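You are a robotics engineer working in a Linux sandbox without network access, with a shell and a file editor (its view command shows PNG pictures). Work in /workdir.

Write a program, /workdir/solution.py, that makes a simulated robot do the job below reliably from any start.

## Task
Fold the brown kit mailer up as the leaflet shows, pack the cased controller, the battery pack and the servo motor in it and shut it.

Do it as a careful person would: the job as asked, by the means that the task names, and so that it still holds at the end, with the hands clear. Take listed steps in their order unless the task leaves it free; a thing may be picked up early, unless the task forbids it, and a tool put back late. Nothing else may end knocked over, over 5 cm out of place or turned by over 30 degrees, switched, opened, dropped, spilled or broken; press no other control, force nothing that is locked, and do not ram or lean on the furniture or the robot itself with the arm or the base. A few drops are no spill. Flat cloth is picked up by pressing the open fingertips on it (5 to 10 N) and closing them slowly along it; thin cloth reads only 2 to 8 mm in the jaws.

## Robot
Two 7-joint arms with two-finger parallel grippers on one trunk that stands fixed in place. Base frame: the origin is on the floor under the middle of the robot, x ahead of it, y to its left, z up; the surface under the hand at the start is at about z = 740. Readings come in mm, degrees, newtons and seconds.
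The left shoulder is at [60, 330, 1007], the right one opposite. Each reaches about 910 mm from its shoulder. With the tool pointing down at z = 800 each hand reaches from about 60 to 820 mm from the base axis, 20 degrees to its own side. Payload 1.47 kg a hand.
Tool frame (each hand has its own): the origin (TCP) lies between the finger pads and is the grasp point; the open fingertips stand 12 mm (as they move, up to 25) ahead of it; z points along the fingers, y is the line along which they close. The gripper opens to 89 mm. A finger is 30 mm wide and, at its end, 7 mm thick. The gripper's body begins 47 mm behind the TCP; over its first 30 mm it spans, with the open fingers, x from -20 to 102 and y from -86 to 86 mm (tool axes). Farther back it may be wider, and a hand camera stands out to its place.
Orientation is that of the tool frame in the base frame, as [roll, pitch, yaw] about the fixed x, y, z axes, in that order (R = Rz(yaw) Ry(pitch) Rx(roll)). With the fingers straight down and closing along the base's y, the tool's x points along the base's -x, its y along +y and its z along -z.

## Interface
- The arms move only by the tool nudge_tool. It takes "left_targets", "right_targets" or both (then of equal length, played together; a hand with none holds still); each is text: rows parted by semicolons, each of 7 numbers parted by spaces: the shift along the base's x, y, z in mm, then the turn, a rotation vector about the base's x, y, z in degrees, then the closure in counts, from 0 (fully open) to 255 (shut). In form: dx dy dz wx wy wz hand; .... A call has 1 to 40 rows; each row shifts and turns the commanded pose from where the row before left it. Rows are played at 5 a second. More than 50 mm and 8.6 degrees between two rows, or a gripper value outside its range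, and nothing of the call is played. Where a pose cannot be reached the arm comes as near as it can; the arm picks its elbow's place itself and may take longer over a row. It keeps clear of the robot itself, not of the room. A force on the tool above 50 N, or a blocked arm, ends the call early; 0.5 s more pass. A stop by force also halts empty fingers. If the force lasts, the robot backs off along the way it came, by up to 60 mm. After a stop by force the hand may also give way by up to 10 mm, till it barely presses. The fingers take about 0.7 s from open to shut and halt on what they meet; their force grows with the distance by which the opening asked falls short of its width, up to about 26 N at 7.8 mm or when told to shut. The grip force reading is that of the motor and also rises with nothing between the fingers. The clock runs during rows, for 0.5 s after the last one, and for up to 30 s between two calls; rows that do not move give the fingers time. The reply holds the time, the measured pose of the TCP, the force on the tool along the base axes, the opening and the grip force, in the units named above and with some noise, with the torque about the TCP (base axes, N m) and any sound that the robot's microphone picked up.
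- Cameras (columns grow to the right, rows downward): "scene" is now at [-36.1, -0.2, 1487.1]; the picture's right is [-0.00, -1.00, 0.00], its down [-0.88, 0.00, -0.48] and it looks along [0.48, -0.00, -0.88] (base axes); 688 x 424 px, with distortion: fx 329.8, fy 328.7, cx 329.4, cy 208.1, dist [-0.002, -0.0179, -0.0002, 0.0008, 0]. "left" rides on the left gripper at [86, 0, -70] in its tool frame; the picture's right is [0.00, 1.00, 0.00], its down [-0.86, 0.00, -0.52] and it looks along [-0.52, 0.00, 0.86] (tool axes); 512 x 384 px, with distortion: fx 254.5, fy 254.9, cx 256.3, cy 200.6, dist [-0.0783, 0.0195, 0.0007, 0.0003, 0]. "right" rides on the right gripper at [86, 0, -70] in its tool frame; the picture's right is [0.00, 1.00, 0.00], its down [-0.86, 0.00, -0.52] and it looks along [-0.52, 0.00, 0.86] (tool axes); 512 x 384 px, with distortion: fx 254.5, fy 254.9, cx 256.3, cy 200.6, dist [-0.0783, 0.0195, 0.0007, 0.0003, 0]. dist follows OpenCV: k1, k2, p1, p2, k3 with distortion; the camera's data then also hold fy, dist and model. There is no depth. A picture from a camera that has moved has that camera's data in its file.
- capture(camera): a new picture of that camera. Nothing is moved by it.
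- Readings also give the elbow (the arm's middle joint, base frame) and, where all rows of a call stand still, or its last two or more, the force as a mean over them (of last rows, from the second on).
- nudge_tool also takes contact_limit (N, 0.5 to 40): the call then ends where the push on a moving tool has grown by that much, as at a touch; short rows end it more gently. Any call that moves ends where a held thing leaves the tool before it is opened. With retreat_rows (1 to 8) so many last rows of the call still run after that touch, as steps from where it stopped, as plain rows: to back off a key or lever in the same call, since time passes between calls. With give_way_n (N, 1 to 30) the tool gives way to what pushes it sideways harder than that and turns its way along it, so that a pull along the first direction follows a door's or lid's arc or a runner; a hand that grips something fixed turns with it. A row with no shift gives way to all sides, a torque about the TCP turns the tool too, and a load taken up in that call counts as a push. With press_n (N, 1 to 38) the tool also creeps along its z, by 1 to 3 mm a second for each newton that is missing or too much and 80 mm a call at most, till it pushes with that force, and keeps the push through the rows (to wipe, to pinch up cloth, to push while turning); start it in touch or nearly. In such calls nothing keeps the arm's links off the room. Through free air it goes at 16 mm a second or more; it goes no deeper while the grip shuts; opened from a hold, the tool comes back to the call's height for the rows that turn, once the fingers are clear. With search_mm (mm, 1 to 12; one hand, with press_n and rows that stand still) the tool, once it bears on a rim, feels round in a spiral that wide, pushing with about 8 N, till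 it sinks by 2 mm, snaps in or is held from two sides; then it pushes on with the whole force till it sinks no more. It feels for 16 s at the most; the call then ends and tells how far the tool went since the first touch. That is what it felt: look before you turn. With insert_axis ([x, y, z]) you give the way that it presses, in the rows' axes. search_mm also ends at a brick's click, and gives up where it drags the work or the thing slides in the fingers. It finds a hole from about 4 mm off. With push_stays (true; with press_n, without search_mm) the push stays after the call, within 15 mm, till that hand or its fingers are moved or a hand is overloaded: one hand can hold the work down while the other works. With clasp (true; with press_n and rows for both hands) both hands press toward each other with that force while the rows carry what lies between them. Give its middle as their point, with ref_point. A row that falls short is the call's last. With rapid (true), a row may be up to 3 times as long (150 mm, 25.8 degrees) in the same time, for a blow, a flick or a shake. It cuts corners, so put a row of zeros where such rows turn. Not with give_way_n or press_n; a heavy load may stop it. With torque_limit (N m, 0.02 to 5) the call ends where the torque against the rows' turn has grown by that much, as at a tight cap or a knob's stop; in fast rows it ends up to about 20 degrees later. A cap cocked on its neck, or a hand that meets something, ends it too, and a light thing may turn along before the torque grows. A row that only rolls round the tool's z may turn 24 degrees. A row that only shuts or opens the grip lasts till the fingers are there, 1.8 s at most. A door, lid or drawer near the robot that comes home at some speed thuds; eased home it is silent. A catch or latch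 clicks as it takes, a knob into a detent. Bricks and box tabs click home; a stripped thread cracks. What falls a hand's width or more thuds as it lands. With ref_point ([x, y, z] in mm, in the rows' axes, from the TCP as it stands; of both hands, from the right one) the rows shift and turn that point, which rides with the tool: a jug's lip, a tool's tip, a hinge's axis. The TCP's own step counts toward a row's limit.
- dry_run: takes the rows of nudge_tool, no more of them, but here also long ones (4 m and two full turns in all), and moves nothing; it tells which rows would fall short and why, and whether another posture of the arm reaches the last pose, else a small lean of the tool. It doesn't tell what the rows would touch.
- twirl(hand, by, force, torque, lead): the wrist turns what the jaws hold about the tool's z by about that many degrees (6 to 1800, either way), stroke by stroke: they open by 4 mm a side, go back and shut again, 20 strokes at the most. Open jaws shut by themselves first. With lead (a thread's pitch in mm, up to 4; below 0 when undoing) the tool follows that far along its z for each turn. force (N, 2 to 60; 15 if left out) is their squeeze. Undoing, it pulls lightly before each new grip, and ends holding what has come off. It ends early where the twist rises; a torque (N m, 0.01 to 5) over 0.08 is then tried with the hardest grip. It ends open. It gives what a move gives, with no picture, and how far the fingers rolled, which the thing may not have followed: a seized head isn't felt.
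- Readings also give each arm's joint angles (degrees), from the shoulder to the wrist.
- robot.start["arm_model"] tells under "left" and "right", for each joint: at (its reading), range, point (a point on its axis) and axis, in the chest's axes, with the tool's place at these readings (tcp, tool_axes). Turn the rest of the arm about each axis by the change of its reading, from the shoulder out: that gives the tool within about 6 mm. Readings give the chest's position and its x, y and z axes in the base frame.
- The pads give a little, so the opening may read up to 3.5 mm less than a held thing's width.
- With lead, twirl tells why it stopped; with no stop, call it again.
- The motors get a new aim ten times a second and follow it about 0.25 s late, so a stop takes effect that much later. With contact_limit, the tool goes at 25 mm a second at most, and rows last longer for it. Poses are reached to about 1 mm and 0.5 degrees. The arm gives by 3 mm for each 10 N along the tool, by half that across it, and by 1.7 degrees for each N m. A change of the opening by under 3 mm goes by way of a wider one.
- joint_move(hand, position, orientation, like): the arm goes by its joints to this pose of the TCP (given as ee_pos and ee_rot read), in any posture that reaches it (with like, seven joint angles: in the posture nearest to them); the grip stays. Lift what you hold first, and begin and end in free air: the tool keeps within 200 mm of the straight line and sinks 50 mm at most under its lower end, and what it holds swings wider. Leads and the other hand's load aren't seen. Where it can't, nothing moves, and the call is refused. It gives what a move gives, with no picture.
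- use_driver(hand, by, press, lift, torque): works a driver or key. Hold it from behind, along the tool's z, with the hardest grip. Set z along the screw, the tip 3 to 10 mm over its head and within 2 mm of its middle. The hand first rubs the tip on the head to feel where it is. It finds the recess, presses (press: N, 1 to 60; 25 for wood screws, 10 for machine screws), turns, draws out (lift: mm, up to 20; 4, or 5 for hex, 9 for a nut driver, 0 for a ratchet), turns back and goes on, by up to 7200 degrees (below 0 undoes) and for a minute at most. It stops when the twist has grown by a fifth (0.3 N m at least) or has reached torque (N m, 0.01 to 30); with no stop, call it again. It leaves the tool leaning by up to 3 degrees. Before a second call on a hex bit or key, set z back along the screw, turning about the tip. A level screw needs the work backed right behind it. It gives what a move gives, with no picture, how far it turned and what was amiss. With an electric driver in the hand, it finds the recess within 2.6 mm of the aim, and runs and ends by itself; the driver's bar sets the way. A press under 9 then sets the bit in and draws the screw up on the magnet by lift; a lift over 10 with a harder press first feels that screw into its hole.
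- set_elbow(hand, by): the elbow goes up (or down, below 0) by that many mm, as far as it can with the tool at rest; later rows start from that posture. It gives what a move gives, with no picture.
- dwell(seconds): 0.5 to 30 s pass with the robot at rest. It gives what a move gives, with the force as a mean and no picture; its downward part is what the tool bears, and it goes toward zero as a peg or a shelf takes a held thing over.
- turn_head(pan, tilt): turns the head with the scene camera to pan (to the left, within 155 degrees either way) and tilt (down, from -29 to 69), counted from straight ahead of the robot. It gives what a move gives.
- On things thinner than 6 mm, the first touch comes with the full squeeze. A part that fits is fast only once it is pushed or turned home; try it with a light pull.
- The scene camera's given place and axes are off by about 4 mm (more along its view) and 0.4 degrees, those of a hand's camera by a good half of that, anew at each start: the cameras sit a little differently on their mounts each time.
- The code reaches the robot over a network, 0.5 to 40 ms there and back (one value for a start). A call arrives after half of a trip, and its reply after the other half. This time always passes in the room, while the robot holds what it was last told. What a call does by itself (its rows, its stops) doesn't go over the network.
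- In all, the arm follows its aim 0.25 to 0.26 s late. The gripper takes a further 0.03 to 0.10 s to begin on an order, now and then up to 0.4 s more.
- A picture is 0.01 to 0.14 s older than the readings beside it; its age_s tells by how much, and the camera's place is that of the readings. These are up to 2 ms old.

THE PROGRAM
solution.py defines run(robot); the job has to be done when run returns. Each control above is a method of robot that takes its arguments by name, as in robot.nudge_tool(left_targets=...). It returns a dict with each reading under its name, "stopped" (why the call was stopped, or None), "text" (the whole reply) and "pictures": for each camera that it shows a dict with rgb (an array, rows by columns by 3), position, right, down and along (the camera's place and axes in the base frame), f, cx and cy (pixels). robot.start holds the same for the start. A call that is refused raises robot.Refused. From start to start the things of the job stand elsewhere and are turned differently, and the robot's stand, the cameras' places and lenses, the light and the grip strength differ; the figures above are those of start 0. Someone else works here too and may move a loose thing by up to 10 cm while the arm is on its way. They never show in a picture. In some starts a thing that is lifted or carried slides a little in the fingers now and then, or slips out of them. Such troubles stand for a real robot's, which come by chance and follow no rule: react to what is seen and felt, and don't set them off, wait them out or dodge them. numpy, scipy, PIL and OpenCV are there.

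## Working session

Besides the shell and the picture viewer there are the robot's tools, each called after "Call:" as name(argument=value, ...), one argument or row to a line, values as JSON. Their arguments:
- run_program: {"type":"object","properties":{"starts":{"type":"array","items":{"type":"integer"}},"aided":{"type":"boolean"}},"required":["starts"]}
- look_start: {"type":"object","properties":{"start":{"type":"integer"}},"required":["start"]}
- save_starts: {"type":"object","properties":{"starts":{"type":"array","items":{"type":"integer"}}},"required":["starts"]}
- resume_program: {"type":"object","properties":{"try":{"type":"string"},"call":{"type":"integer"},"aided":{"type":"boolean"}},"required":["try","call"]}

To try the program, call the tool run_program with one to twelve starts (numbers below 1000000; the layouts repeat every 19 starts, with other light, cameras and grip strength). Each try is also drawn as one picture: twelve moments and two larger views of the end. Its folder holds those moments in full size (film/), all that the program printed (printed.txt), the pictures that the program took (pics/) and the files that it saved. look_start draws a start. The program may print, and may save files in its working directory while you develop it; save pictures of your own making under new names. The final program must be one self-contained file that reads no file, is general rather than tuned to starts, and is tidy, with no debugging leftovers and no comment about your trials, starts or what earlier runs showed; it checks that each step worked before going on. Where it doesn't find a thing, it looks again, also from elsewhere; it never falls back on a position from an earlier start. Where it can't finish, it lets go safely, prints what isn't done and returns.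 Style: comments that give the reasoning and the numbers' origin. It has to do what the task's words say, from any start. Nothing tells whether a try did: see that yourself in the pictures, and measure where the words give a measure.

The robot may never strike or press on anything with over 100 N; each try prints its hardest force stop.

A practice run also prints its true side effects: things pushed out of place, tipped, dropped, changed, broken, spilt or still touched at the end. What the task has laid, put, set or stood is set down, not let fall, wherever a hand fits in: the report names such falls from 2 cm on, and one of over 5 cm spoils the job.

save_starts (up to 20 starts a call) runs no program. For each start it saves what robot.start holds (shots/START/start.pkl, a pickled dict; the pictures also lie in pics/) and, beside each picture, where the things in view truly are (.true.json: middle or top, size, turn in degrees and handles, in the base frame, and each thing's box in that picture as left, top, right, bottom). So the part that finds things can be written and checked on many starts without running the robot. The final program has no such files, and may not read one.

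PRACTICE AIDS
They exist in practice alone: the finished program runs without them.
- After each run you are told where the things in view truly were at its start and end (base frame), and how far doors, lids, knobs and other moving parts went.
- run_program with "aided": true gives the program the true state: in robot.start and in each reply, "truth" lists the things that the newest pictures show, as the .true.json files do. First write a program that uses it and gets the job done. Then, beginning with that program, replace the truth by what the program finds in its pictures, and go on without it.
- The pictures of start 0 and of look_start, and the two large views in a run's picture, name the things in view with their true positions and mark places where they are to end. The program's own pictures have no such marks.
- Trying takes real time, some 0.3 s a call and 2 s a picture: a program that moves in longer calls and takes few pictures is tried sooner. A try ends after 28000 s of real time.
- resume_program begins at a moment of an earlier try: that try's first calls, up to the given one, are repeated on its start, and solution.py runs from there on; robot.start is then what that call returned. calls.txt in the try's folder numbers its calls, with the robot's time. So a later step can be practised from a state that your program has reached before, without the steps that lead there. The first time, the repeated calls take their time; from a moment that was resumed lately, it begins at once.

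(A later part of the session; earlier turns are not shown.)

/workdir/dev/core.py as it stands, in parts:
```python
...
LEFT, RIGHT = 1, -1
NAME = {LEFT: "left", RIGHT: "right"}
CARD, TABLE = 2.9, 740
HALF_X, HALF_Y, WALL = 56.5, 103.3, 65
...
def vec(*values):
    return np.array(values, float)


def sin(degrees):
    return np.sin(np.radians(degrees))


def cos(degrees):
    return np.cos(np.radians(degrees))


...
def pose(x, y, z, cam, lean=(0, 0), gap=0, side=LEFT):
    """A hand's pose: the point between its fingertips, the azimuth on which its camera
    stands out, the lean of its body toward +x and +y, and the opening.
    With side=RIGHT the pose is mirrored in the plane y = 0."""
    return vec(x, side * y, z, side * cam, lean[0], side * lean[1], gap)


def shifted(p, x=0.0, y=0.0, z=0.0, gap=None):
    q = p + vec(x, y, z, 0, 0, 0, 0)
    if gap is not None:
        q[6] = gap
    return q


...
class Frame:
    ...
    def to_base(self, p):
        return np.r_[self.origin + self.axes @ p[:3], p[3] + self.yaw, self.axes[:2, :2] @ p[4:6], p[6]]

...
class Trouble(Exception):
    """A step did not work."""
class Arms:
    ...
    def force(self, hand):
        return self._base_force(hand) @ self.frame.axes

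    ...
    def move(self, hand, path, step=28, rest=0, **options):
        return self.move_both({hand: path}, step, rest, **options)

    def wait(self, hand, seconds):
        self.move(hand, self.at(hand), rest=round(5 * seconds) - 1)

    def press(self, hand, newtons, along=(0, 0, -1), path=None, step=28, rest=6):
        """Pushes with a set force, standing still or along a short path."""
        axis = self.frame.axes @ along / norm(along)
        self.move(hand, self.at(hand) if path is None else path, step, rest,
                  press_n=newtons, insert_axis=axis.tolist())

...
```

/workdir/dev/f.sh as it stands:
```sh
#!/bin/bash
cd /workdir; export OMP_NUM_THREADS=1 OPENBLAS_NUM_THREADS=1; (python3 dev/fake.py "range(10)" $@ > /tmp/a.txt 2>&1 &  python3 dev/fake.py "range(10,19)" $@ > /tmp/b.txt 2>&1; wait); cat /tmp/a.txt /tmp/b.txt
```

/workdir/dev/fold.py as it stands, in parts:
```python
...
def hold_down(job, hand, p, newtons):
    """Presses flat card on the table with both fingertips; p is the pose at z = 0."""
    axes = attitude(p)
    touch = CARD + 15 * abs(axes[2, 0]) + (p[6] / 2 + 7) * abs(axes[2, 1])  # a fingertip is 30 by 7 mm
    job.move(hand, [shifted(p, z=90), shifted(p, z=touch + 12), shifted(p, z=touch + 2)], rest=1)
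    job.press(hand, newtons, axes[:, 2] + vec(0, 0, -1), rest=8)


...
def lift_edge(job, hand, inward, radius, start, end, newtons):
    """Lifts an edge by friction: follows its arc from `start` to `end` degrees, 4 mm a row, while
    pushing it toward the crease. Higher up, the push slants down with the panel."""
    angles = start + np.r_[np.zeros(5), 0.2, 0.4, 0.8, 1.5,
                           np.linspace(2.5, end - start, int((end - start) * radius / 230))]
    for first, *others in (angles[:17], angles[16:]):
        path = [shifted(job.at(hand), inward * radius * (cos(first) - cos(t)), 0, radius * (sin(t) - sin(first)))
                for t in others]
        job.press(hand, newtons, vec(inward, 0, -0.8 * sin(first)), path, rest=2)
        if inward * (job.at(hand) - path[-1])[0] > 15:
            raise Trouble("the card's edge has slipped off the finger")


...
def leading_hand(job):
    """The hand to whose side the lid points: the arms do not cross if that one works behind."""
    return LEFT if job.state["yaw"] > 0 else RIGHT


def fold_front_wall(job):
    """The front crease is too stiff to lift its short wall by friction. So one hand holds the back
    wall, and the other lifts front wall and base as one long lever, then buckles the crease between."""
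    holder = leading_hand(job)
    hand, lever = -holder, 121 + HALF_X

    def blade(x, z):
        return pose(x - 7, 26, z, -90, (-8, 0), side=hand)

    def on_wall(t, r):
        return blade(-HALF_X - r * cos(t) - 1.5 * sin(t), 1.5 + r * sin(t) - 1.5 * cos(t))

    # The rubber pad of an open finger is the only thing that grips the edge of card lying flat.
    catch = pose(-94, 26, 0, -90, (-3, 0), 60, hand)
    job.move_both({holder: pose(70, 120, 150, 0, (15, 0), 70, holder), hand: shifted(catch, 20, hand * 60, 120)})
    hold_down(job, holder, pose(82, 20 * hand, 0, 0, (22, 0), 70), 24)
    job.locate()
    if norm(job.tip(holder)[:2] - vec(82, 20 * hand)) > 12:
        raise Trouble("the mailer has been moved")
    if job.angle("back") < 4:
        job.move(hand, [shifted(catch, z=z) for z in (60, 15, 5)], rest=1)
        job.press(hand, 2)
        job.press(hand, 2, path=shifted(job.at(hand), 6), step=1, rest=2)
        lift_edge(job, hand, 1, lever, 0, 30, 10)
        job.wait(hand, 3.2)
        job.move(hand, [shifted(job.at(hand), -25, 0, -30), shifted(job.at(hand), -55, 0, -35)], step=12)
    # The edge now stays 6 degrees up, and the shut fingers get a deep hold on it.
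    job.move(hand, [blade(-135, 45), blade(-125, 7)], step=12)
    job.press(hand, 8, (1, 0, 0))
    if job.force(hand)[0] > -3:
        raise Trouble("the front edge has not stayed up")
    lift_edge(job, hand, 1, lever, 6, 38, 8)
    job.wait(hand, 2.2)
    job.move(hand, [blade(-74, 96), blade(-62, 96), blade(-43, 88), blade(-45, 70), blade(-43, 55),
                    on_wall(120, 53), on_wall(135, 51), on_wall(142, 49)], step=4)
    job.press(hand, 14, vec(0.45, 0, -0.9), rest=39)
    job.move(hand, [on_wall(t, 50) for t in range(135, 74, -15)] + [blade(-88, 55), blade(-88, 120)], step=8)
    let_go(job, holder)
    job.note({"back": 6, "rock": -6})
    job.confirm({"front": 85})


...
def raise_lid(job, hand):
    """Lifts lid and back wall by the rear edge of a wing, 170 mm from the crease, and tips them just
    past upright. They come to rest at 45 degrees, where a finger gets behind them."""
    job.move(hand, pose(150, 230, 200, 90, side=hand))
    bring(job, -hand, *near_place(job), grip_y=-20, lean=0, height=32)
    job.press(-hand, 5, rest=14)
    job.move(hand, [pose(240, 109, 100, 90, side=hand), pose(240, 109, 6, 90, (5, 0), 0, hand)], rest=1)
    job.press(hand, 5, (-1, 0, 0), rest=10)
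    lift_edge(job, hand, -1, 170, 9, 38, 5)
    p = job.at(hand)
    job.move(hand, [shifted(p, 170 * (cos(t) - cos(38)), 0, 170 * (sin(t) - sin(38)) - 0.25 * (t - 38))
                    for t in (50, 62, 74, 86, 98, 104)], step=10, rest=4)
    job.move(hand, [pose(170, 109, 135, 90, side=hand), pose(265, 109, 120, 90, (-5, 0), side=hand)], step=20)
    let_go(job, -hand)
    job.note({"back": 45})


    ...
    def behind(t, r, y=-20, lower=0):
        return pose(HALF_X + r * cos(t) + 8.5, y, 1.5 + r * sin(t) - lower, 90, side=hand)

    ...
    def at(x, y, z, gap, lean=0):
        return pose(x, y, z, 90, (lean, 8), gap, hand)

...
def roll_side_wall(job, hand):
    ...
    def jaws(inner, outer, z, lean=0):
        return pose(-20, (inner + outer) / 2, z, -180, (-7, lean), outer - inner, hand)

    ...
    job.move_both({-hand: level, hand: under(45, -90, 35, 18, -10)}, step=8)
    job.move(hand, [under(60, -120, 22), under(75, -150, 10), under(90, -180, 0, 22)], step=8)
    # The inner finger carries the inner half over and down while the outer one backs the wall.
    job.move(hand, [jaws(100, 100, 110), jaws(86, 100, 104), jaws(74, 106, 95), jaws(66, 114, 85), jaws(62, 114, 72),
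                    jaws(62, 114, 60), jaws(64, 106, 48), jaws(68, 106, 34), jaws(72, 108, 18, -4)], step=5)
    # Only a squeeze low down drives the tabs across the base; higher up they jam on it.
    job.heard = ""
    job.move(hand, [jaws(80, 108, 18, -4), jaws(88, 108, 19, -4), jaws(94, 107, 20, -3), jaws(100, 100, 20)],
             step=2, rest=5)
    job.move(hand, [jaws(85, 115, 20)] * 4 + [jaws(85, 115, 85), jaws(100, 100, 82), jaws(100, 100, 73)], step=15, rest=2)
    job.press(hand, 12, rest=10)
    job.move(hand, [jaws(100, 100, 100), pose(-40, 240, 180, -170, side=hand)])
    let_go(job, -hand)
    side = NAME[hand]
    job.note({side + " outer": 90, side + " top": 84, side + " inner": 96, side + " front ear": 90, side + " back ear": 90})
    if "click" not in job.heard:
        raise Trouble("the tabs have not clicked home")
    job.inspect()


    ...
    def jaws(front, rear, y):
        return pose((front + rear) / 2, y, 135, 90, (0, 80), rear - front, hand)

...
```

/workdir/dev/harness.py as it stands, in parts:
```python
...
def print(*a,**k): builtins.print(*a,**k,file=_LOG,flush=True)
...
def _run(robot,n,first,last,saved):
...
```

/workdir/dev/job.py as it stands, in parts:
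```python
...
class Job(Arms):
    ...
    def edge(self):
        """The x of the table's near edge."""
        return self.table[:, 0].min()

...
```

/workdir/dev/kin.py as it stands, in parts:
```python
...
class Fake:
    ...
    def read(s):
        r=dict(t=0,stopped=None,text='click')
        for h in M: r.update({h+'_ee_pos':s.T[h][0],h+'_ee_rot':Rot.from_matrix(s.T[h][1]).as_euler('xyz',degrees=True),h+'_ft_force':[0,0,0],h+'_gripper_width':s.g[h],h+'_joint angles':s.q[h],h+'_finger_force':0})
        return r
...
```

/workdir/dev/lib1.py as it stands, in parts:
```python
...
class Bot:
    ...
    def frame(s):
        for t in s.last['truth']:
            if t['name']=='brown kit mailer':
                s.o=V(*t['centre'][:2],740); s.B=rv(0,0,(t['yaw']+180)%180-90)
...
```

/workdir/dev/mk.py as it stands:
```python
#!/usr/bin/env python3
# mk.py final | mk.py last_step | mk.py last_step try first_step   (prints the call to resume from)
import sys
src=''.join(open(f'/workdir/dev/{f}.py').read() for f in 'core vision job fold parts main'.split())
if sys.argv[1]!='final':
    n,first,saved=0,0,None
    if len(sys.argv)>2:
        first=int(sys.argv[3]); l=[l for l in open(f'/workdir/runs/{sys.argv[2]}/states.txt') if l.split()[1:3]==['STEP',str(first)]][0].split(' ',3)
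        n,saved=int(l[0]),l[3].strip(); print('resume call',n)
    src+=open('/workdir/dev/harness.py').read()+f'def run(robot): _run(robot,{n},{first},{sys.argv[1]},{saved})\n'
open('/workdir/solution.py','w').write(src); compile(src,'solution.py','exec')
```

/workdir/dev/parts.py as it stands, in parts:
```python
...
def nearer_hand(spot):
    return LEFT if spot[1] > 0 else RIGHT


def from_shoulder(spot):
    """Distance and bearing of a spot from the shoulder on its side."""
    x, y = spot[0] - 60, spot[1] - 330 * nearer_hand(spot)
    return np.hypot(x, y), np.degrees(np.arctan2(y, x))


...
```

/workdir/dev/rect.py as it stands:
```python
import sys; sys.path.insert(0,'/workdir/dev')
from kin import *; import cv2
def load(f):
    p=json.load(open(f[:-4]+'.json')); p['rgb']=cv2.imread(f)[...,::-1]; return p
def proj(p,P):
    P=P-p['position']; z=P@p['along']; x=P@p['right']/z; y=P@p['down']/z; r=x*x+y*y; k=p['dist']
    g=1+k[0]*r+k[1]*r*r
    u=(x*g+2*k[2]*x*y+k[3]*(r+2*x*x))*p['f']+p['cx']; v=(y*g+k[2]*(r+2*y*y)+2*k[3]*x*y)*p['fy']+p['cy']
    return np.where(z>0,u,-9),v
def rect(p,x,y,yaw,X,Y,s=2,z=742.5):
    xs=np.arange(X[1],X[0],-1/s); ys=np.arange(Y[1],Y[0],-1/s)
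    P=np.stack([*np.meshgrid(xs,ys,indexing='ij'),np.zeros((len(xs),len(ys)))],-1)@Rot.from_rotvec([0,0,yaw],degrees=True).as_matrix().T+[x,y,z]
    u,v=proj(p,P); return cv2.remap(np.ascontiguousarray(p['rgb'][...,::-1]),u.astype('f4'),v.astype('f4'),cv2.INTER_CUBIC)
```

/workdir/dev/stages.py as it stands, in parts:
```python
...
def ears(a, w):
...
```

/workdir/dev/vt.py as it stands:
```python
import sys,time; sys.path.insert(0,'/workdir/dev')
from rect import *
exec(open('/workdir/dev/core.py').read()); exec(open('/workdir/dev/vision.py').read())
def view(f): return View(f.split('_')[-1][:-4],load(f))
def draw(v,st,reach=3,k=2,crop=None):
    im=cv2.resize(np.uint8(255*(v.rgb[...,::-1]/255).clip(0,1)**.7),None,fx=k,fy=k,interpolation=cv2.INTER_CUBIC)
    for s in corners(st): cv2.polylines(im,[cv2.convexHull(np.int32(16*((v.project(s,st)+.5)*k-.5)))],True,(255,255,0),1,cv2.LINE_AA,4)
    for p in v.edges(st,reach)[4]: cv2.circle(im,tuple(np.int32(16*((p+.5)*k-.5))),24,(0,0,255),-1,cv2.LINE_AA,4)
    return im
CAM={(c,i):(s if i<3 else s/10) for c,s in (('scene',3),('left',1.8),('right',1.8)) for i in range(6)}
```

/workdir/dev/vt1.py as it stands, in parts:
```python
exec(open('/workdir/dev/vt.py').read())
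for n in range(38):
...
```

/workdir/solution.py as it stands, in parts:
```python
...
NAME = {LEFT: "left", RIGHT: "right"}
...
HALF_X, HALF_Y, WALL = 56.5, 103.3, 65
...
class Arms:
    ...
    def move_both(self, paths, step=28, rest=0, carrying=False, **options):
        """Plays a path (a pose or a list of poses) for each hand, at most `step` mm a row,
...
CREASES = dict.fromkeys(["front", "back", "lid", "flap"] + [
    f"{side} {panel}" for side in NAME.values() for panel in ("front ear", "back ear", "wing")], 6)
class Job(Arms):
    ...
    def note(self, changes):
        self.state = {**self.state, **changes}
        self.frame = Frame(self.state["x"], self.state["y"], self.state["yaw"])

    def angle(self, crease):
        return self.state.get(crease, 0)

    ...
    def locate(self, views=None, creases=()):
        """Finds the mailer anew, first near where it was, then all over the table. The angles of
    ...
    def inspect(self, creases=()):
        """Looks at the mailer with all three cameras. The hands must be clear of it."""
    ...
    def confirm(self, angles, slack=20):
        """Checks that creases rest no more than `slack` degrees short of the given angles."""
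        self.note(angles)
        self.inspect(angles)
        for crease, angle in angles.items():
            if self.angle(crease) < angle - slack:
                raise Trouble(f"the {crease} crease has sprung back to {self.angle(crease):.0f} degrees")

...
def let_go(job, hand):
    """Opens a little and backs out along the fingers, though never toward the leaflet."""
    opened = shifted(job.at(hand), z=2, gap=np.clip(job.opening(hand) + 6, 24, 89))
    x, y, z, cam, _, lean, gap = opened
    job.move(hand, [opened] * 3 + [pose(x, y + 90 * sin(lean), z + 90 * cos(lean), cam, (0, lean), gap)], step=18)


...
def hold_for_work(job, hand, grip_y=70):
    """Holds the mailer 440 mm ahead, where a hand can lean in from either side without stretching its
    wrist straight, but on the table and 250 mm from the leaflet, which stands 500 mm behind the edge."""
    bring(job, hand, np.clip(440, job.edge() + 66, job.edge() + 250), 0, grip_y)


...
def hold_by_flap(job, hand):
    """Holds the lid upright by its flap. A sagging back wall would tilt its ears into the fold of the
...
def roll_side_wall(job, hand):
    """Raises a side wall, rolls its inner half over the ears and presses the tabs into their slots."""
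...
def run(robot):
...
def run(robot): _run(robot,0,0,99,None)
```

```bash
cd /workdir; cut -c1-260 runs/052_start14/log.txt | sed -n '/== 2/,$p' | head -8; echo;  grep -E "SEEN|==|!!|ITEMS" runs/052_start8/log.txt | cut -c1-200 | head -22;  cut -c1-200 runs/052_start8/log.txt | sed -n '/== 6/,$p' | head -24
```

```text
== 2 fold up the front wall call 51
52 t82 fold_front_w r(71 -119 150) F l(-74 89 119) F 
!! TROUBLE a pose is out of reach
53 t84 hold_down r(78 -15 105) F  right hand out of reach, approached as far as the arm can: row 5 (row 5: the arm is stretched; short by 14.0 mm and 1.0 degrees)
54 t86 let_go l(-74 89 212) F 
55 t88 let_go r(78 -15 198) F 
62 SEEN tk=3 box(554.0 -20.5 y-9.3 t0) mis0.000 | TRUE box(554 -21 741 y-9 t0)
63 t106 fold_front_w r(70 -121 151) F l(-75 87 118) F 

== 0 find the mailer call 0
== 1 clear the work place call 10
51 SEEN tk=3 box(436.4 -47.2 y35.6 t0) mis0.000 | TRUE box(436 -46 741 y36 t0)
ITEMS b(-245 -323 9) y21 t0 g(355 244 8) y3 t0 y(257 316 10) y-47 t0
== 2 fold up the front wall call 51
55 SEEN tk=4 box(436.8 -47.5 y35.5 t0) mis0.000 | TRUE box(436 -47 742 y36 t0)
78 SEEN F=87 B=5 tk=3 lfe=-10 rfe=-10 box(438.9 -47.4 y35.7 t4) mis0.000 | TRUE F=86 B=4 lfe=-10 rfe=-10 box(439 -46 745 y36 t4)
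== 3 fold up the back wall call 78
94 SEEN F=91 B=45 lfe=-10 rfe=-9 box(344.6 -20.2 y-0.1 t0) mis0.000 | TRUE F=86 B=43 lfe=-10 rfe=-10 lw=1 box(344 -20 742 y0 t0)
107 SEEN F=86 B=81 lfe=-10 rfe=-10 box(343.3 -20.3 y0.3 t0) mis0.000 | TRUE F=86 B=81 lid=1 lfe=-10 rfe=-10 lw=1 box(343 -20 741 y0 t0)
== 4 fold in the right ears call 107
123 SEEN F=87 B=75 lfe=-10 rfe=85 rbe=80 box(438.5 0.9 y-0.2 t0) mis0.000 | TRUE F=86 B=74 lfe=-10 rfe=82 rbe=80 box(438 2 741 y0 t0)
== 5 fold in the left ears call 123
139 SEEN F=87 B=75 tk=-3 lfe=85 rfe=84 lbe=82 rbe=80 box(439.7 0.6 y0.1 t0) mis0.000 | TRUE F=87 B=74 lid=0 lfe=83 rfe=82 lbe=82 rbe=80 box(439 1 741 y0 t0)
== 6 lock the right side wall call 139
149 SEEN F=91 B=90 lfe=85 rfe=84 lbe=83 rbe=80 box(443.0 -1.0 y0.3 t-0) mis0.000 | TRUE F=87 B=90 lid=2 tk=3 lfe=83 rfe=82 lbe=82 rbe=80 box(442 0 742 y0 t0)
!! TROUBLE the tabs have not clicked home
168 SEEN F=84 B=90 lfe=85 rfe=84 lbe=84 rbe=83 box(442.1 -1.2 y0.5 t0) mis0.000 | TRUE F=84 B=90 lid=1 tk=2 lfe=83 rfe=90 lbe=82 rbe=90 ro=90 rt=69 ri=109 box(442 0 741 y0 t0)
178 SEEN F=91 B=90 lid=4 lfe=85 rfe=84 lbe=84 rbe=83 box(446.2 0.3 y0.4 t-1) mis0.000 | TRUE F=87 B=91 lid=3 tk=2 lfe=83 rfe=84 lbe=82 rbe=88 ro=51 rt=50 ri=64 box(445 1 742 y0 t0)
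!! TROUBLE stopped in row 22 (right hand): the force on the tool passed its limit at 57 N (the readings are from after th
192 SEEN F=87 B=82 lfe=85 rfe=49 lbe=87 rbe=50 box(447.1 4.8 y0.3 t0) mis0.000 | TRUE F=87 B=82 lfe=83 rfe=82 lbe=82 rbe=79 ro=44 rt=50 ri=58 box(447 5 741 y0 t0)
202 SEEN F=91 B=89 lid=4 lfe=85 rfe=49 lbe=86 rbe=50 box(441.6 0.1 y0.4 t-0) mis0.000 | TRUE F=87 B=89 lid=3 tk=4 lfe=83 rfe=82 lbe=82 rbe=85 ro=44 rt=50 ri=58 box(440 0 741 y0 t0)
== 6 lock the right side wall call 139
140 t329 bring r(-58 -59 27) F 
141 t330 bring r(-58 -59 27) F w2.8 F=90 box(439 1 742 y0 t0)
142 t331 bring r(-57 -60 26) F(-0.5 0.1 2.9) w2.8 box(440 0 742 y0 t0)
143 t334 hold_by_flap l(120 55 204) F B=78
144 t337 hold_by_flap l(89 55 245) F B=81
145 t340 hold_by_flap l(28 55 208) F B=89
146 t342 hold_by_flap l(50 55 208) F w2.7 B=90 lid=1 tk=4
147 t344 let_go r(-58 -79 116) F F=87 box(441 0 742 y0 t0)
148 t346 roll_side_wa r(-70 -241 110) F box(442 0 742 y0 t0)
149 SEEN F=91 B=90 lfe=85 rfe=84 lbe=83 rbe=80 box(443.0 -1.0 y0.3 t-0) mis0.000 | TRUE F=87 B=90 lid=2 tk=3 lfe=83 rfe=82 lbe=82 rbe=80 box(442 0 742 y0 t0)
150 t352 roll_side_wa l(47 82 213) F w2.7 r(-10 -255 18) F box(444 3 754 y0 t7)
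151 t354 roll_side_wa r(-9 -215 57) F(-0.6 -1.3 -0.5) ro=12 rt=8 ri=7
152 t356 roll_side_wa l(47 55 208) F(-0.2 1.6 -0.1) w2.7 r(-9 -200 73) F B=89 lid=4 rbe=84 ro=37 box(441 0 742 y0 t0)
153 t359 roll_side_wa r(-22 -111 113) F(0.8 -1.1 0.3) F=83 rfe=89 rbe=89 ro=89 rt=5 ri=4 box(438 0 742 y0 t0)
154 t365 roll_side_wa r(-19 -89 19) F(-0.3 1.0 1.1) lid=2 rt=91 ri=64 box(440 -1 742 y1 t0)
155 t368 roll_side_wa r(-19 -100 19) F(0.2 1.3 0.7) w8.9 ro=90 rt=69 ri=111 box(441 -1 742 y0 t0)
156 t371 roll_side_wa r(-19 -100 73) F ri=109
157 t374 roll_side_wa r(-19 -98 71) F(-2.5 -2.0 11.1) B=90 box(441 0 742 y0 t0)
158 t376 roll_side_wa r(-41 -240 178) F box(442 -1 742 y0 t0)
159 t378 let_go l(48 69 299) F tk=2 box(442 0 741 y0 t0)
!! TROUBLE the tabs have not clicked home
160 t380 let_go l(47 82 389) F 
161 t383 let_go r(-41 -241 270) F 
```

```bash
cd /workdir; grep -E "roll_side" runs/052_start7/log.txt | cut -c1-170 | sed -n '5,9p;15,19p'; echo; for r in 038 039 040; do grep -v snap runs/${r}*/log.txt | cut -c1-150 | tail -n 13; echo; done; python3 - <<'E'
exec(open('/workdir/dev/vt.py').read())
p=load('runs/052_start8/s9.png'); q=load('runs/052_start8/s10.png')
a=rect(p,436.4,-47,35.6,(-70,70),(70,250),4); b=rect(q,436.4,-47,35.6,(-70,70),(-250,-70),4)
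im=np.hstack([a,b])
for k,Y in enumerate(range(250,69,-10)):
    cv2.line(im,(40*k,0),(40*k,10),(0,0,255)); cv2.putText(im,str(Y),(40*k-10,22),0,.35,(0,0,255))
cv2.imwrite('/tmp/m.png',im)
E
```

```text
153 t364 roll_side_wa r(-20 -111 113) F F=84 rfe=89 rbe=89 ro=89 rt=5 ri=4 box(440 0 742 y0 t0)
154 t370 roll_side_wa r(-20 -90 18) F(-0.1 0.4 2.2) B=90 lid=2 ro=90 rt=93 ri=61 box(442 0 741 y1 t0)
155 t373 roll_side_wa r(-18 -100 19) F(-0.8 1.8 1.3) w9.8 rt=69 ri=111 box(444 -1 742 y0 t0)
156 t376 roll_side_wa r(-19 -101 72) F rt=74 ri=105
157 t379 roll_side_wa r(-18 -99 70) F(-2.3 -0.4 11.2) rt=82 ri=97 box(444 0 741 y1 t0) heard: click, click
180 t429 roll_side_wa l(-21 109 113) F(1.1 0.8 1.0) B=89 lid=3 lfe=90 lbe=90 lo=90 lt=6 li=5 box(440 0 742 y0 t1)
181 t435 roll_side_wa l(-18 89 18) F(0.6 3.1 4.5) lt=99 li=55 box(441 -2 742 y0 t0)
182 t438 roll_side_wa l(-20 98 18) F(0.7 2.7 0.9) w9.0 lt=70 li=111 box(440 -4 743 y0 t1)
183 t441 roll_side_wa l(-19 98 72) F lt=78 li=102 box(442 0 742 y-1 t1)
184 t444 roll_side_wa l(-17 96 69) F(-2.3 0.0 10.6) lt=81 li=98 box(442 0 742 y-1 t0) heard: click, click

right_mean force: [-0.6, -1.66, 8.42]
right_ft_torque: [0.7, 0.1, -0.04]
right_gripper_width: 10.8
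right_finger_force: 27.5
right_joint angles: [146.6, -27.7, -113.7, 136.3, -53.7, 40.1, -106.1]
right_elbow: [215.2, -375.2, 1258.2]
right joints allow a turn about the tool's z of: [290.0, -80.0]
chest position: [-0.2, -0.0, 1007.0]
chest axes: [[1.0, 0.0, 0.0001], [0.0, 1.0, 0.0], [-0.0001, 0.0, 1.0]]
head pan, tilt: [1.6, 55.9]
138 t288 trace r(-20 -100 19) F(0.1 2.1 6.5) w9.6 box(447 -2 742 y0 t0) 
139 t289 trace r(-20 -99 19) F(-0.2 -1.8 8.4) w10.1 rt=72 ri=108 box(448 -1 741 y0 t0) 
140 t290 trace r(-21 -97 18) F(0.1 0.1 0.1) ro=90 rt=76 ri=104 box(449 -2 742 y0 t0) 

155 t323 run l(-71 239 112) F(0.9 -0.3 -0.3) lo=0 
157 t329 side_wall r(46 -116 212) F(0.7 0.1 -0.6) w26.0 l(-9 256 18) F(-0.0 -0.4 0.4)  
158 t331 side_wall l(-9 214 55) F(-0.4 0.7 -0.1)  
159 t333 side_wall r(45 -90 207) F(-0.9 0.3 0.7) w26.0 l(-9 200 73) F(-0.2 -1.1 0.3)  
160 t336 side_wall l(-20 109 115) F(-0.3 0.1 -0.4)  
161 t339 side_wall l(-18 88 72) F(0.8 0.0 0.4)  
162 t342 side_wall l(-18 90 19) F(0.3 -0.1 0.4)  
163 t346 side_wall l(-18 100 20) F(-0.5 0.0 2.2) w2.8 lfe=90 
166 t349 seat l(-19 101 74) F(-0.1 -0.3 -0.3) lfe=85 
167 t352 seat l(-18 98 63) F(-1.1 0.2 9.4) F=91 lfe=90 
168 t353 seat l(-21 102 97) F(0.7 -0.0 0.9) lfe=85 box(445 31 741 y4 t0) 
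171 t355 unpinch r(46 -90 287) F(0.1 -0.2 -0.3)  
172 t357 run l(-41 239 179) F(-1.4 -0.1 0.3)  

158 t328 run l(-72 243 111) F(-0.1 -0.4 0.0) rbe=90 
160 t334 side_wall r(49 -80 213) F(-0.3 0.7 1.8) w2.9 l(-11 253 17) F(0.2 -0.3 -0.6) lid=3 tk=4 box(452 -4 754 y0 t7) 
161 t337 side_wall l(-11 216 56) F(-0.6 0.3 -0.2) lo=13 lt=8 li=7 box(451 -5 753 y0 t7) 
162 t338 side_wall r(50 -56 209) F(-0.5 0.0 -0.1) w2.9 l(-12 202 73) F(0.0 0.2 -0.2) B=88 lbe=83 lo=36 lt=9 li=8 box(450 -2 742 y0 t0) 
163 t342 side_wall l(-24 113 113) F(-0.1 0.0 0.2) lid=2 tk=5 lfe=89 lbe=89 lo=88 lt=5 li=4 box(446 -4 742 y0 t0) 
164 t344 side_wall l(-21 89 72) F(0.3 -0.2 1.4) lid=3 tk=4 lfe=90 lbe=90 lo=90 lt=76 li=12 box(449 -3 742 y0 t0) 
165 t348 side_wall l(-21 92 18) F(-1.1 -1.5 0.8) lo=89 lt=98 li=59 box(449 -3 742 y-1 t0) 
166 t351 side_wall l(-22 102 19) F(0.4 -2.4 0.8) w9.5 lo=90 lt=70 li=110 box(449 0 743 y0 t1) 
169 t354 seat l(-21 102 74) F(0.0 -0.1 0.0) lt=78 li=101 box(450 -1 743 y-1 t1) 
170 t357 seat l(-20 100 70) F(-2.4 0.2 10.7) lt=81 li=99 box(450 -3 741 y-1 t0)  heard: click, click
171 t358 seat l(-22 102 96) F(-0.1 -0.7 -0.2) box(450 -2 742 y-1 t0) 
174 t360 unpinch r(52 -54 287) F(0.4 0.0 -0.2) lid=1 tk=1 box(449 -3 741 y-1 t0) 
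175 t361 run l(-40 236 181) F(0.3 -0.1 -0.4)  
```

View /tmp/m.png

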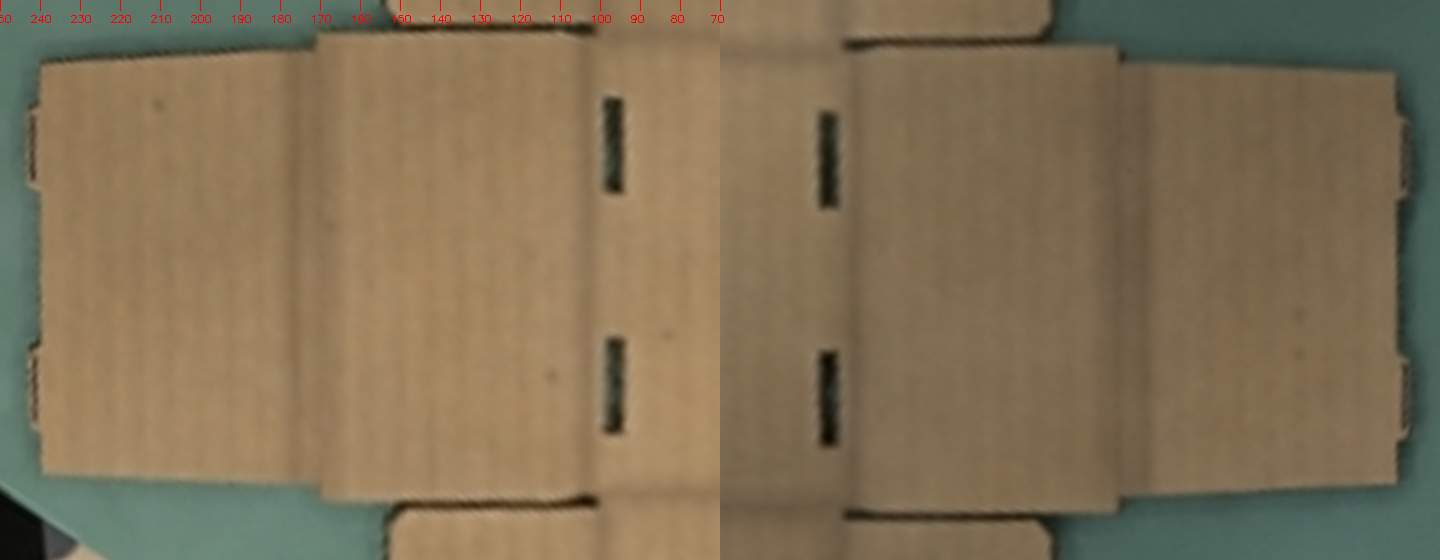

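```bash
cd /workdir; python3 - <<'E'
s=open('dev/fold.py').read()
def rep(a,b):
    global s
    assert s.count(a)==1,(s.count(a),a); s=s.replace(a,b)
rep('''    """The hand to whose side the lid points: the arms do not cross if that one works behind."""
    return LEFT if job.state["yaw"] > 0 else RIGHT''','''    """The hand to whose side the lid points: the arms do not cross if that one works behind."""
    return LEFT if job.state["y"] + 600 * sin(job.state["yaw"]) > 0 else RIGHT''')
rep('''    hand, lever = -holder, 121 + HALF_X

    def blade(x, z):
        return pose(x - 7, 26, z,''','''    hand, lever = -holder, 121 + HALF_X
    # Both work in one line, beside the thumb notch; a far mailer they take on the holder's side.
    wrist = job.frame.to_base(pose(190, 20, 0, 0, side=hand))
    y = 26 if norm(wrist[:2] - SHOULDER[holder]) < 715 else -55
    hold = pose(82, hand * (y - 6), 0, 0, (22, 0), 70)

    def blade(x, z):
        return pose(x - 7, y, z,''')
rep("catch = pose(-94, 26, 0,","catch = pose(-94, y, 0,")
rep("holder: pose(70, 120, 150, 0, (15, 0), 70, holder)","holder: pose(70, 120, 110, 0, (12, 0), 70, holder)")
rep("hold_down(job, holder, pose(82, 20 * hand, 0, 0, (22, 0), 70), 24)","hold_down(job, holder, hold, 24)")
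rep("vec(82, 20 * hand)) > 12","hold[:2]) > 12")
rep("[shifted(p, z=90), shifted(p, z=touch + 12)","[shifted(p, z=50), shifted(p, z=touch + 12)")
rep('''    job.move(hand, [blade(-135, 45), blade(-125, 7)], step=12)
    job.press(hand, 8, (1, 0, 0))
    if job.force(hand)[0] > -3:
        raise Trouble("the front edge has not stayed up")
    lift_edge(job, hand, 1, lever, 6, 38, 8)
    job.wait(hand, 2.2)
''','''    job.move(hand, [blade(-135, 45), blade(-127, 15)], step=12, rest=2)
    job.move(hand, blade(-125, 4.5), step=6)
    job.press(hand, 8, (1, 0, 0))
    lift_edge(job, hand, 1, lever, 6, 38, 9)
    job.wait(hand, 2.2)
''')
rep('''        if inward * (job.at(hand) - path[-1])[0] > 15:''','''        if inward * (job.at(hand) - path[-1])[0] > 15 or inward * job.force(hand)[0] > -1.2:''')
rep('''    p = job.at(hand)
    job.move(hand, [shifted(p, 170 * (cos(t) - cos(38)), 0, 170 * (sin(t) - sin(38)) - 0.25 * (t - 38))
                    for t in (50, 62, 74, 86, 98, 104)], step=10, rest=4)
    job.move(hand, [pose(170, 109, 135, 90, side=hand), pose''','''    # The tip stays 15 mm under the edge. Deeper, the edge would jam on the finger and buckle the lid's crease.
    job.move(hand, [pose(61 + 170 * cos(t), 109, 170 * sin(t) - 14, 90, (5, 0), 0, hand)
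                    for t in (44, 52, 62, 74, 86, 96, 104)], step=10, rest=8)
    job.move(hand, [pose(170, 109, 140, 90, side=hand), pose''')
rep('''             step=2, rest=5)
    job.move(hand, [jaws(85, 115, 20)] * 4''','''             step=2, rest=5)
    for gap in (5.5, 9):
        job.move(hand, shifted(job.at(hand), gap=gap), rest=3)
        job.press(hand, 10, rest=5)
    job.move(hand, [jaws(85, 115, 20)] * 4''')
open('dev/fold.py','w').write(s)
s=open('dev/core.py').read()
rep('''CARD, TABLE''','''SHOULDER = {LEFT: (60, 330), RIGHT: (60, -330)}
CARD, TABLE''')
open('dev/core.py','w').write(s)
s=open('dev/parts.py').read()
rep("x, y = spot[0] - 60, spot[1] - 330 * nearer_hand(spot)","x, y = spot[:2] - SHOULDER[nearer_hand(spot)]")
open('dev/parts.py','w').write(s)
E
cat > dev/ed.py <<'E'
def edit(name,*pairs):
    f=f'/workdir/dev/{name}.py'; s=open(f).read()
    for a,b in zip(pairs[::2],pairs[1::2]):
        if '…' in a:
            p,q=a.split('…'); assert s.count(p)==1,(s.count(p),p); i=s.index(p); j=s.index(q,i+len(p))+len(q); s=s[:i]+b+s[j:]
        else:
            assert s.count(a)==1,(s.count(a),a); s=s.replace(a,b)
    open(f,'w').write(s)
E
dev/mk.py 8 052_start8 6
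```

```text
resume call 139
```

Call:
resume_program(
  try="052_start8",
  call=139,
  aided=true,
)

```text
start 8: the program ran to its end; ended at 466 s after 65 calls; force stops 0; side effects: none; picture: runs/053_start8/film.png
truly, at the start (base frame, mm): brown kit mailer middle [436.0, -46.0, 741.0], turned -54.0 degrees; cased controller middle [428.0, -451.0, 749.0], turned 21.0 degrees; brown kit mailer inside top [439.0, -44.0, 743.0], turned -54.0 degrees; battery pack middle [569.0, 313.0, 748.0], turned 2.0 degrees; servo motor middle [482.0, 287.0, 750.0], turned -45.0 degrees; brown kit mailer right front ear middle [437.0, -199.0, 741.0], turned to -0.0 degrees (shut 90.0, open 0.0); brown kit mailer left back ear middle [435.0, 106.0, 741.0], turned to 0.0 degrees (shut 90.0, open 0.0); brown kit mailer left lid wing middle [512.0, 151.0, 741.0], turned to 0.0 degrees (shut 90.0, open 0.0); brown kit mailer left inner wall middle [315.0, 122.0, 741.0], turned to 0.0 degrees (shut 90.0, open 0.0); brown kit mailer left wall top middle [336.0, 93.0, 741.0], turned to 0.0 degrees (shut 90.0, open 0.0); brown kit mailer right outer wall middle [515.0, -157.0, 741.0], turned to -0.0 degrees (shut 90.0, open 0.0); brown kit mailer left outer wall middle [357.0, 64.0, 741.0], turned to -0.0 degrees (shut 90.0, open 0.0); brown kit mailer front wall middle [364.0, -98.0, 741.0], turned to 0.0 degrees (shut 90.0, open 0.0); brown kit mailer right wall top middle [536.0, -186.0, 741.0], turned to 0.0 degrees (shut 90.0, open 0.0); brown kit mailer right inner wall middle [557.0, -215.0, 741.0], turned to 0.0 degrees (shut 90.0, open 0.0); brown kit mailer back wall middle [509.0, 5.0, 741.0], turned to -0.0 degrees (shut 90.0, open 0.0)
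truly, at the end (base frame, mm): brown kit mailer middle [441.0, 1.0, 741.0], turned -91.0 degrees; cased controller middle [428.0, -451.0, 749.0], turned 21.0 degrees; brown kit mailer inside top [445.0, 1.0, 743.0], turned -91.0 degrees; battery pack middle [580.0, 360.0, 748.0], turned 3.0 degrees; servo motor middle [458.0, 361.0, 750.0], turned -47.0 degrees; brown kit mailer left lid wing middle [499.0, 116.0, 862.0], turned to 0.3 degrees (shut 90.0, open 0.0); brown kit mailer right lid wing middle [497.0, -116.0, 862.0], turned to -0.3 degrees (shut 90.0, open 0.0); brown kit mailer left wall top middle [442.0, 101.0, 807.0], turned to 83.0 degrees (shut 90.0, open 0.0); brown kit mailer right wall top middle [440.0, -99.0, 807.0], turned to 81.2 degrees (shut 90.0, open 0.0); brown kit mailer left outer wall middle [442.0, 104.0, 774.0], turned to 89.6 degrees (shut 90.0, open 0.0); brown kit mailer tuck flap middle [497.0, 0.0, 945.0], turned to 1.4 degrees (shut 90.0, open 0.0); brown kit mailer left back ear middle [474.0, 100.0, 773.0], turned to 89.5 degrees (shut 90.0, open 0.0); brown kit mailer left inner wall middle [442.0, 97.0, 775.0], turned to 96.3 degrees (shut 90.0, open 0.0); brown kit mailer right outer wall middle [440.0, -103.0, 774.0], turned to 89.6 degrees (shut 90.0, open 0.0); brown kit mailer right back ear middle [472.0, -100.0, 773.0], turned to 89.5 degrees (shut 90.0, open 0.0); brown kit mailer right inner wall middle [440.0, -96.0, 776.0], turned to 98.1 degrees (shut 90.0, open 0.0)
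truly, parts that move: brown kit mailer right front ear turns from 90 (shut) to 0 (open) degrees: -0 at the start, -27.1 to 146.1 on the way, 89.5 at the end; brown kit mailer left back ear turns from 90 (shut) to 0 (open) degrees: 0 at the start, -1.1 to 145.1 on the way, 89.5 at the end; brown kit mailer left lid wing turns from 90 (shut) to 0 (open) degrees: 0 at the start, 0 to 8.8 on the way, 0.3 at the end; brown kit mailer left inner wall turns from 90 (shut) to 0 (open) degrees: 0 at the start, 0 to 109 on the way, 96.3 at the end; brown kit mailer left wall top turns from 90 (shut) to 0 (open) degrees: 0 at the start, 0 to 99.3 on the way, 83 at the end; brown kit mailer right outer wall turns from 90 (shut) to 0 (open) degrees: -0 at the start, -0 to 90.4 on the way, 89.6 at the end; brown kit mailer left outer wall turns from 90 (shut) to 0 (open) degrees: -0 at the start, -0 to 90.4 on the way, 89.6 at the end; brown kit mailer front wall turns from 90 (shut) to 0 (open) degrees: 0 at the start, -0.4 to 148.2 on the way, 89.4 at the end
```

```bash
cd /workdir; grep -E "roll_side|==|!!" runs/053*/log.txt | cut -c1-150 | head -50
```

```text
== 6 lock the right side wall call 142
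151 t345 roll_side_wa r(-70 -241 109) F box(440 0 741 y0 t0)
153 t352 roll_side_wa l(49 81 212) F w2.8 r(-11 -255 18) F box(441 2 753 y0 t7)
154 t354 roll_side_wa r(-10 -215 56) F ro=13 rt=8 ri=7 box(441 4 753 y0 t6)
155 t355 roll_side_wa l(49 56 208) F(-0.5 1.4 1.5) w2.8 r(-10 -200 72) F(0.5 0.4 -1.3) B=88 lid=4 rbe=83 ro=37 box(440 1 742 y0 t0)
156 t359 roll_side_wa r(-22 -111 113) F F=83 rfe=89 rbe=89 ro=89 rt=5 ri=4 box(437 1 742 y0 t0)
157 t365 roll_side_wa r(-20 -90 18) F lid=2 ro=90 rt=90 ri=66 box(439 0 742 y0 t0)
158 t368 roll_side_wa r(-20 -100 19) F w9.4 rt=69 ri=111 box(439 -1 742 y0 t0)
159 t369 roll_side_wa r(-20 -100 19) F w9.4 
160 t371 roll_side_wa r(-19 -99 18) F(-2.4 -1.6 8.9) w9.4 rt=75 ri=106 box(440 0 741 y0 t0)
161 t372 roll_side_wa r(-19 -100 14) F box(440 -1 742 y0 t0)
162 t374 roll_side_wa r(-19 -99 5) F(-0.4 -0.6 5.5) B=90 rt=79 ri=101 box(441 0 741 y0 t0)
163 t377 roll_side_wa r(-21 -100 71) F box(442 0 742 y0 t0)
164 t380 roll_side_wa r(-21 -99 70) F(-3.2 -1.3 11.4) rt=81 ri=98 box(442 0 741 y0 t0) heard: click, click
165 t382 roll_side_wa r(-41 -242 178) F box(443 0 741 y0 t0)
== 7 lock the left side wall call 173
182 t415 roll_side_wa l(-70 240 109) F lid=3 box(442 0 742 y0 t0)
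184 t421 roll_side_wa r(48 -80 211) F w2.5 l(-9 253 19) F box(443 0 754 y0 t7)
185 t424 roll_side_wa l(-10 212 57) F lo=14 lt=8 li=7 box(442 -1 754 y0 t7)
186 t425 roll_side_wa r(48 -55 206) F w2.9 l(-9 198 73) F(0.3 1.2 -0.7) lfe=85 lbe=84 lo=38 box(441 1 742 y0 t0)
187 t429 roll_side_wa l(-21 108 113) F lfe=90 lbe=90 lo=90 lt=6 li=5 box(439 0 742 y0 t0)
188 t434 roll_side_wa l(-19 89 20) F(0.6 1.0 3.1) lt=99 li=53 box(441 0 742 y0 t0)
189 t437 roll_side_wa l(-20 100 20) F(0.3 2.5 3.2) w9.3 lt=71 li=109 box(441 -1 742 y0 t0)
190 t438 roll_side_wa l(-20 99 20) F(0.7 2.6 1.0) w9.3 
191 t440 roll_side_wa l(-20 99 19) F(-2.7 4.6 9.3) w9.6 lt=76 li=105
192 t442 roll_side_wa l(-19 99 15) F(0.1 2.1 -0.1) lt=78 li=102
193 t443 roll_side_wa l(-19 99 5) F(-0.4 3.6 3.6) lt=82 li=98 heard: click, click
194 t447 roll_side_wa l(-21 100 72) F box(441 0 742 y0 t0)
195 t449 roll_side_wa l(-20 99 70) F(-3.3 1.5 11.3) li=96
196 t451 roll_side_wa l(-43 242 177) F(-1.3 0.5 0.8) box(441 1 742 y0 t0)
== END F=89 B=89 lid=1 tk=1 lfe=90 rfe=90 lbe=90 rbe=90 lo=90 lt=83 li=96 ro=90 rt=81 ri=98 box(441 1 741 y-1 t0)
```

```bash
cd /workdir; python3 - <<'E'
import sys; sys.path.insert(0,'dev'); from ed import edit
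edit('fold','def roll_side_wall(job, hand):…    job.inspect()\n','''def astride(inner, outer, z, hand, lean=0):
    """The fingertips at Y = inner and Y = outer, on either side of a side wall and short of the wing."""
    return pose(-20, (inner + outer) / 2, z, -180, (-7, lean), (outer - inner) / cos(lean), hand)


def raise_side_wall(job, hand):
    """Gets under the edge of a flat side wall, stands it up and carries its inner half over the ears."""
    def under(t, cam, lean, deep=18, x=-22):
        half = 15 * abs(sin(cam)) + 7 * abs(cos(cam))
        return pose(x, HALF_Y + 134 * cos(t) - deep * sin(lean) + half * cos(lean),
                    1.5 + 134 * sin(t) - deep * cos(lean) - half * sin(lean), cam, (0, lean), 0, hand)

    # The holder tips the mailer by 7 degrees, which lifts the edge 40 mm off the table.
    level, first = job.at(-hand), under(16, -90, 40, 14, -10)
    job.move_both({-hand: [level, level + pose(0, 26, 4.5, 0, (0, 7), 0, -hand)],
                   hand: [pose(-10, 270, 100, -90, (0, 15), 0, hand), shifted(first, y=20 * hand)]})
    job.move(hand, [first, under(25, -90, 40, 16, -10), under(35, -90, 40, 16, -10)], step=8)
    job.move_both({-hand: level, hand: under(45, -90, 35, 18, -10)}, step=8)
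    job.move(hand, [under(60, -120, 22), under(75, -150, 10), under(90, -180, 0, 22)], step=8)
    job.move(hand, [astride(*tips, hand) for tips in
                    ((100, 100, 110), (86, 100, 104), (74, 106, 95), (66, 114, 85), (62, 114, 72))], step=5)


def gather_side_wall(job, hand):
    """Stands up a side wall that was rolled and has sprung half open: one finger below it, one above."""
    job.move(hand, [pose(-20, 270, 130, -150, gap=80, side=hand), astride(145, 200, 60, hand, 47)])
    job.move(hand, [astride(92, 145, 59, hand, 49), astride(62, 122, 58, hand, 43), astride(52, 108, 62, hand, 35)], step=6)


def lock_side_wall(job, hand):
    """Rolls a side wall over the ears and presses its tabs into their slots."""
    def jaws(inner, outer, z, lean=0):
        return astride(inner, outer, z, hand, lean)

    outer, top, inner = (NAME[hand] + crease for crease in (" outer", " top", " inner"))
    hold_for_work(job, hand, 60)
    hold_by_flap(job, -hand)
    let_go(job, hand)
    job.move(hand, pose(-70, 240, 110, 90, side=hand))
    job.locate(creases=[outer] if job.angle(top) else [])
    (gather_side_wall if job.angle(top) else raise_side_wall)(job, hand)
    job.note({outer: 48, top: 50, inner: 60})  # as it would rest if let go from here on
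    job.move(hand, [jaws(62, 114, 60), jaws(64, 106, 48), jaws(68, 106, 34), jaws(72, 108, 18, -4)], step=5)
    # Only a squeeze low down drives the tabs across the base; higher up they jam on it. The squeeze is
    # eased while the fingers stroke downward, or the tabs would spring back onto the slots' rims.
    job.heard = ""
    job.move(hand, [jaws(80, 108, 18, -4), jaws(88, 108, 19, -4), jaws(94, 107, 20, -3), jaws(100, 100, 20)],
             step=2, rest=5)
    for gap, z in ((5.5, 20), (9, 15)):
        eased = jaws(100 - gap / 2, 100 + gap / 2, z)
        job.move(hand, [eased] * 3 + [shifted(eased, z=-5)], step=1, rest=1)
    job.move(hand, [jaws(85, 115, 12)] * 4 + [jaws(85, 115, 85), jaws(100, 100, 82), jaws(100, 100, 73)], step=15, rest=2)
    job.press(hand, 13, rest=10)
    job.move(hand, [jaws(100, 100, 100), pose(-40, 240, 180, -170, side=hand)])
    if "click" not in job.heard:
        raise Trouble("the tabs have not clicked home")
    let_go(job, -hand)
    job.note({outer: 90, top: 82, inner: 98})
    job.inspect()
''')
edit('main','roll_side_wall','lock_side_wall','job.inspect(CREASES)','job.inspect([*CREASES, "left outer", "right outer"])','range(4)','range(5)','up to four','up to five')
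edit('fold','job.confirm({"lid": 90}, slack=6)','job.confirm({"lid": 90}, slack=11)')
E
cat > dev/mk.py <<'E'
#!/usr/bin/env python3
# mk.py final | mk.py last_step | mk.py last_step try first_step [call "state changes"]  (prints the call to resume from)
import sys
src=''.join(open(f'/workdir/dev/{f}.py').read() for f in 'core vision job fold parts main'.split())
if sys.argv[1]!='final':
    n,first,saved=0,0,None
    if len(sys.argv)>2:
        first=int(sys.argv[3]); l=[l for l in open(f'/workdir/runs/{sys.argv[2]}/states.txt') if l.split()[1:3]==['STEP',str(first)]][0].split(' ',3)
        n,saved=int(l[0]),eval(l[3]); print('resume call',n)
        if len(sys.argv)>4: n=int(sys.argv[4]); saved[0].update(eval(sys.argv[5]))
    src+=open('/workdir/dev/harness.py').read()+f'def run(robot): _run(robot,{n},{first},{sys.argv[1]},{saved})\n'
open('/workdir/solution.py','w').write(src); compile(src,'solution.py','exec')
E
dev/f.sh | cut -c1-115; dev/mk.py 7 052_start8 6 168 "{'right outer':90,'right top':50,'right inner':60,'x':442.1,'y':-1,'yaw':.5,'back':90}"
```

```text
Traceback (most recent call last):
  File "/workdir/dev/fake.py", line 28, in <module>
    for what,step,*args in STEPS[lo:hi]: step(job,*args)
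                                         ~~~~^^^^^^^^^^^
  File "fold", line 140, in fold_back_wall
  File "fold", line 124, in raise_lid
  File "fold", line 51, in lift_edge
Trouble: the card's edge has slipped off the finger
Traceback (most recent call last):
  File "/workdir/dev/fake.py", line 28, in <module>
    for what,step,*args in STEPS[lo:hi]: step(job,*args)
                                         ~~~~^^^^^^^^^^^
  File "fold", line 140, in fold_back_wall
  File "fold", line 124, in raise_lid
  File "fold", line 51, in lift_edge
Trouble: the card's edge has slipped off the finger
resume call 139
```

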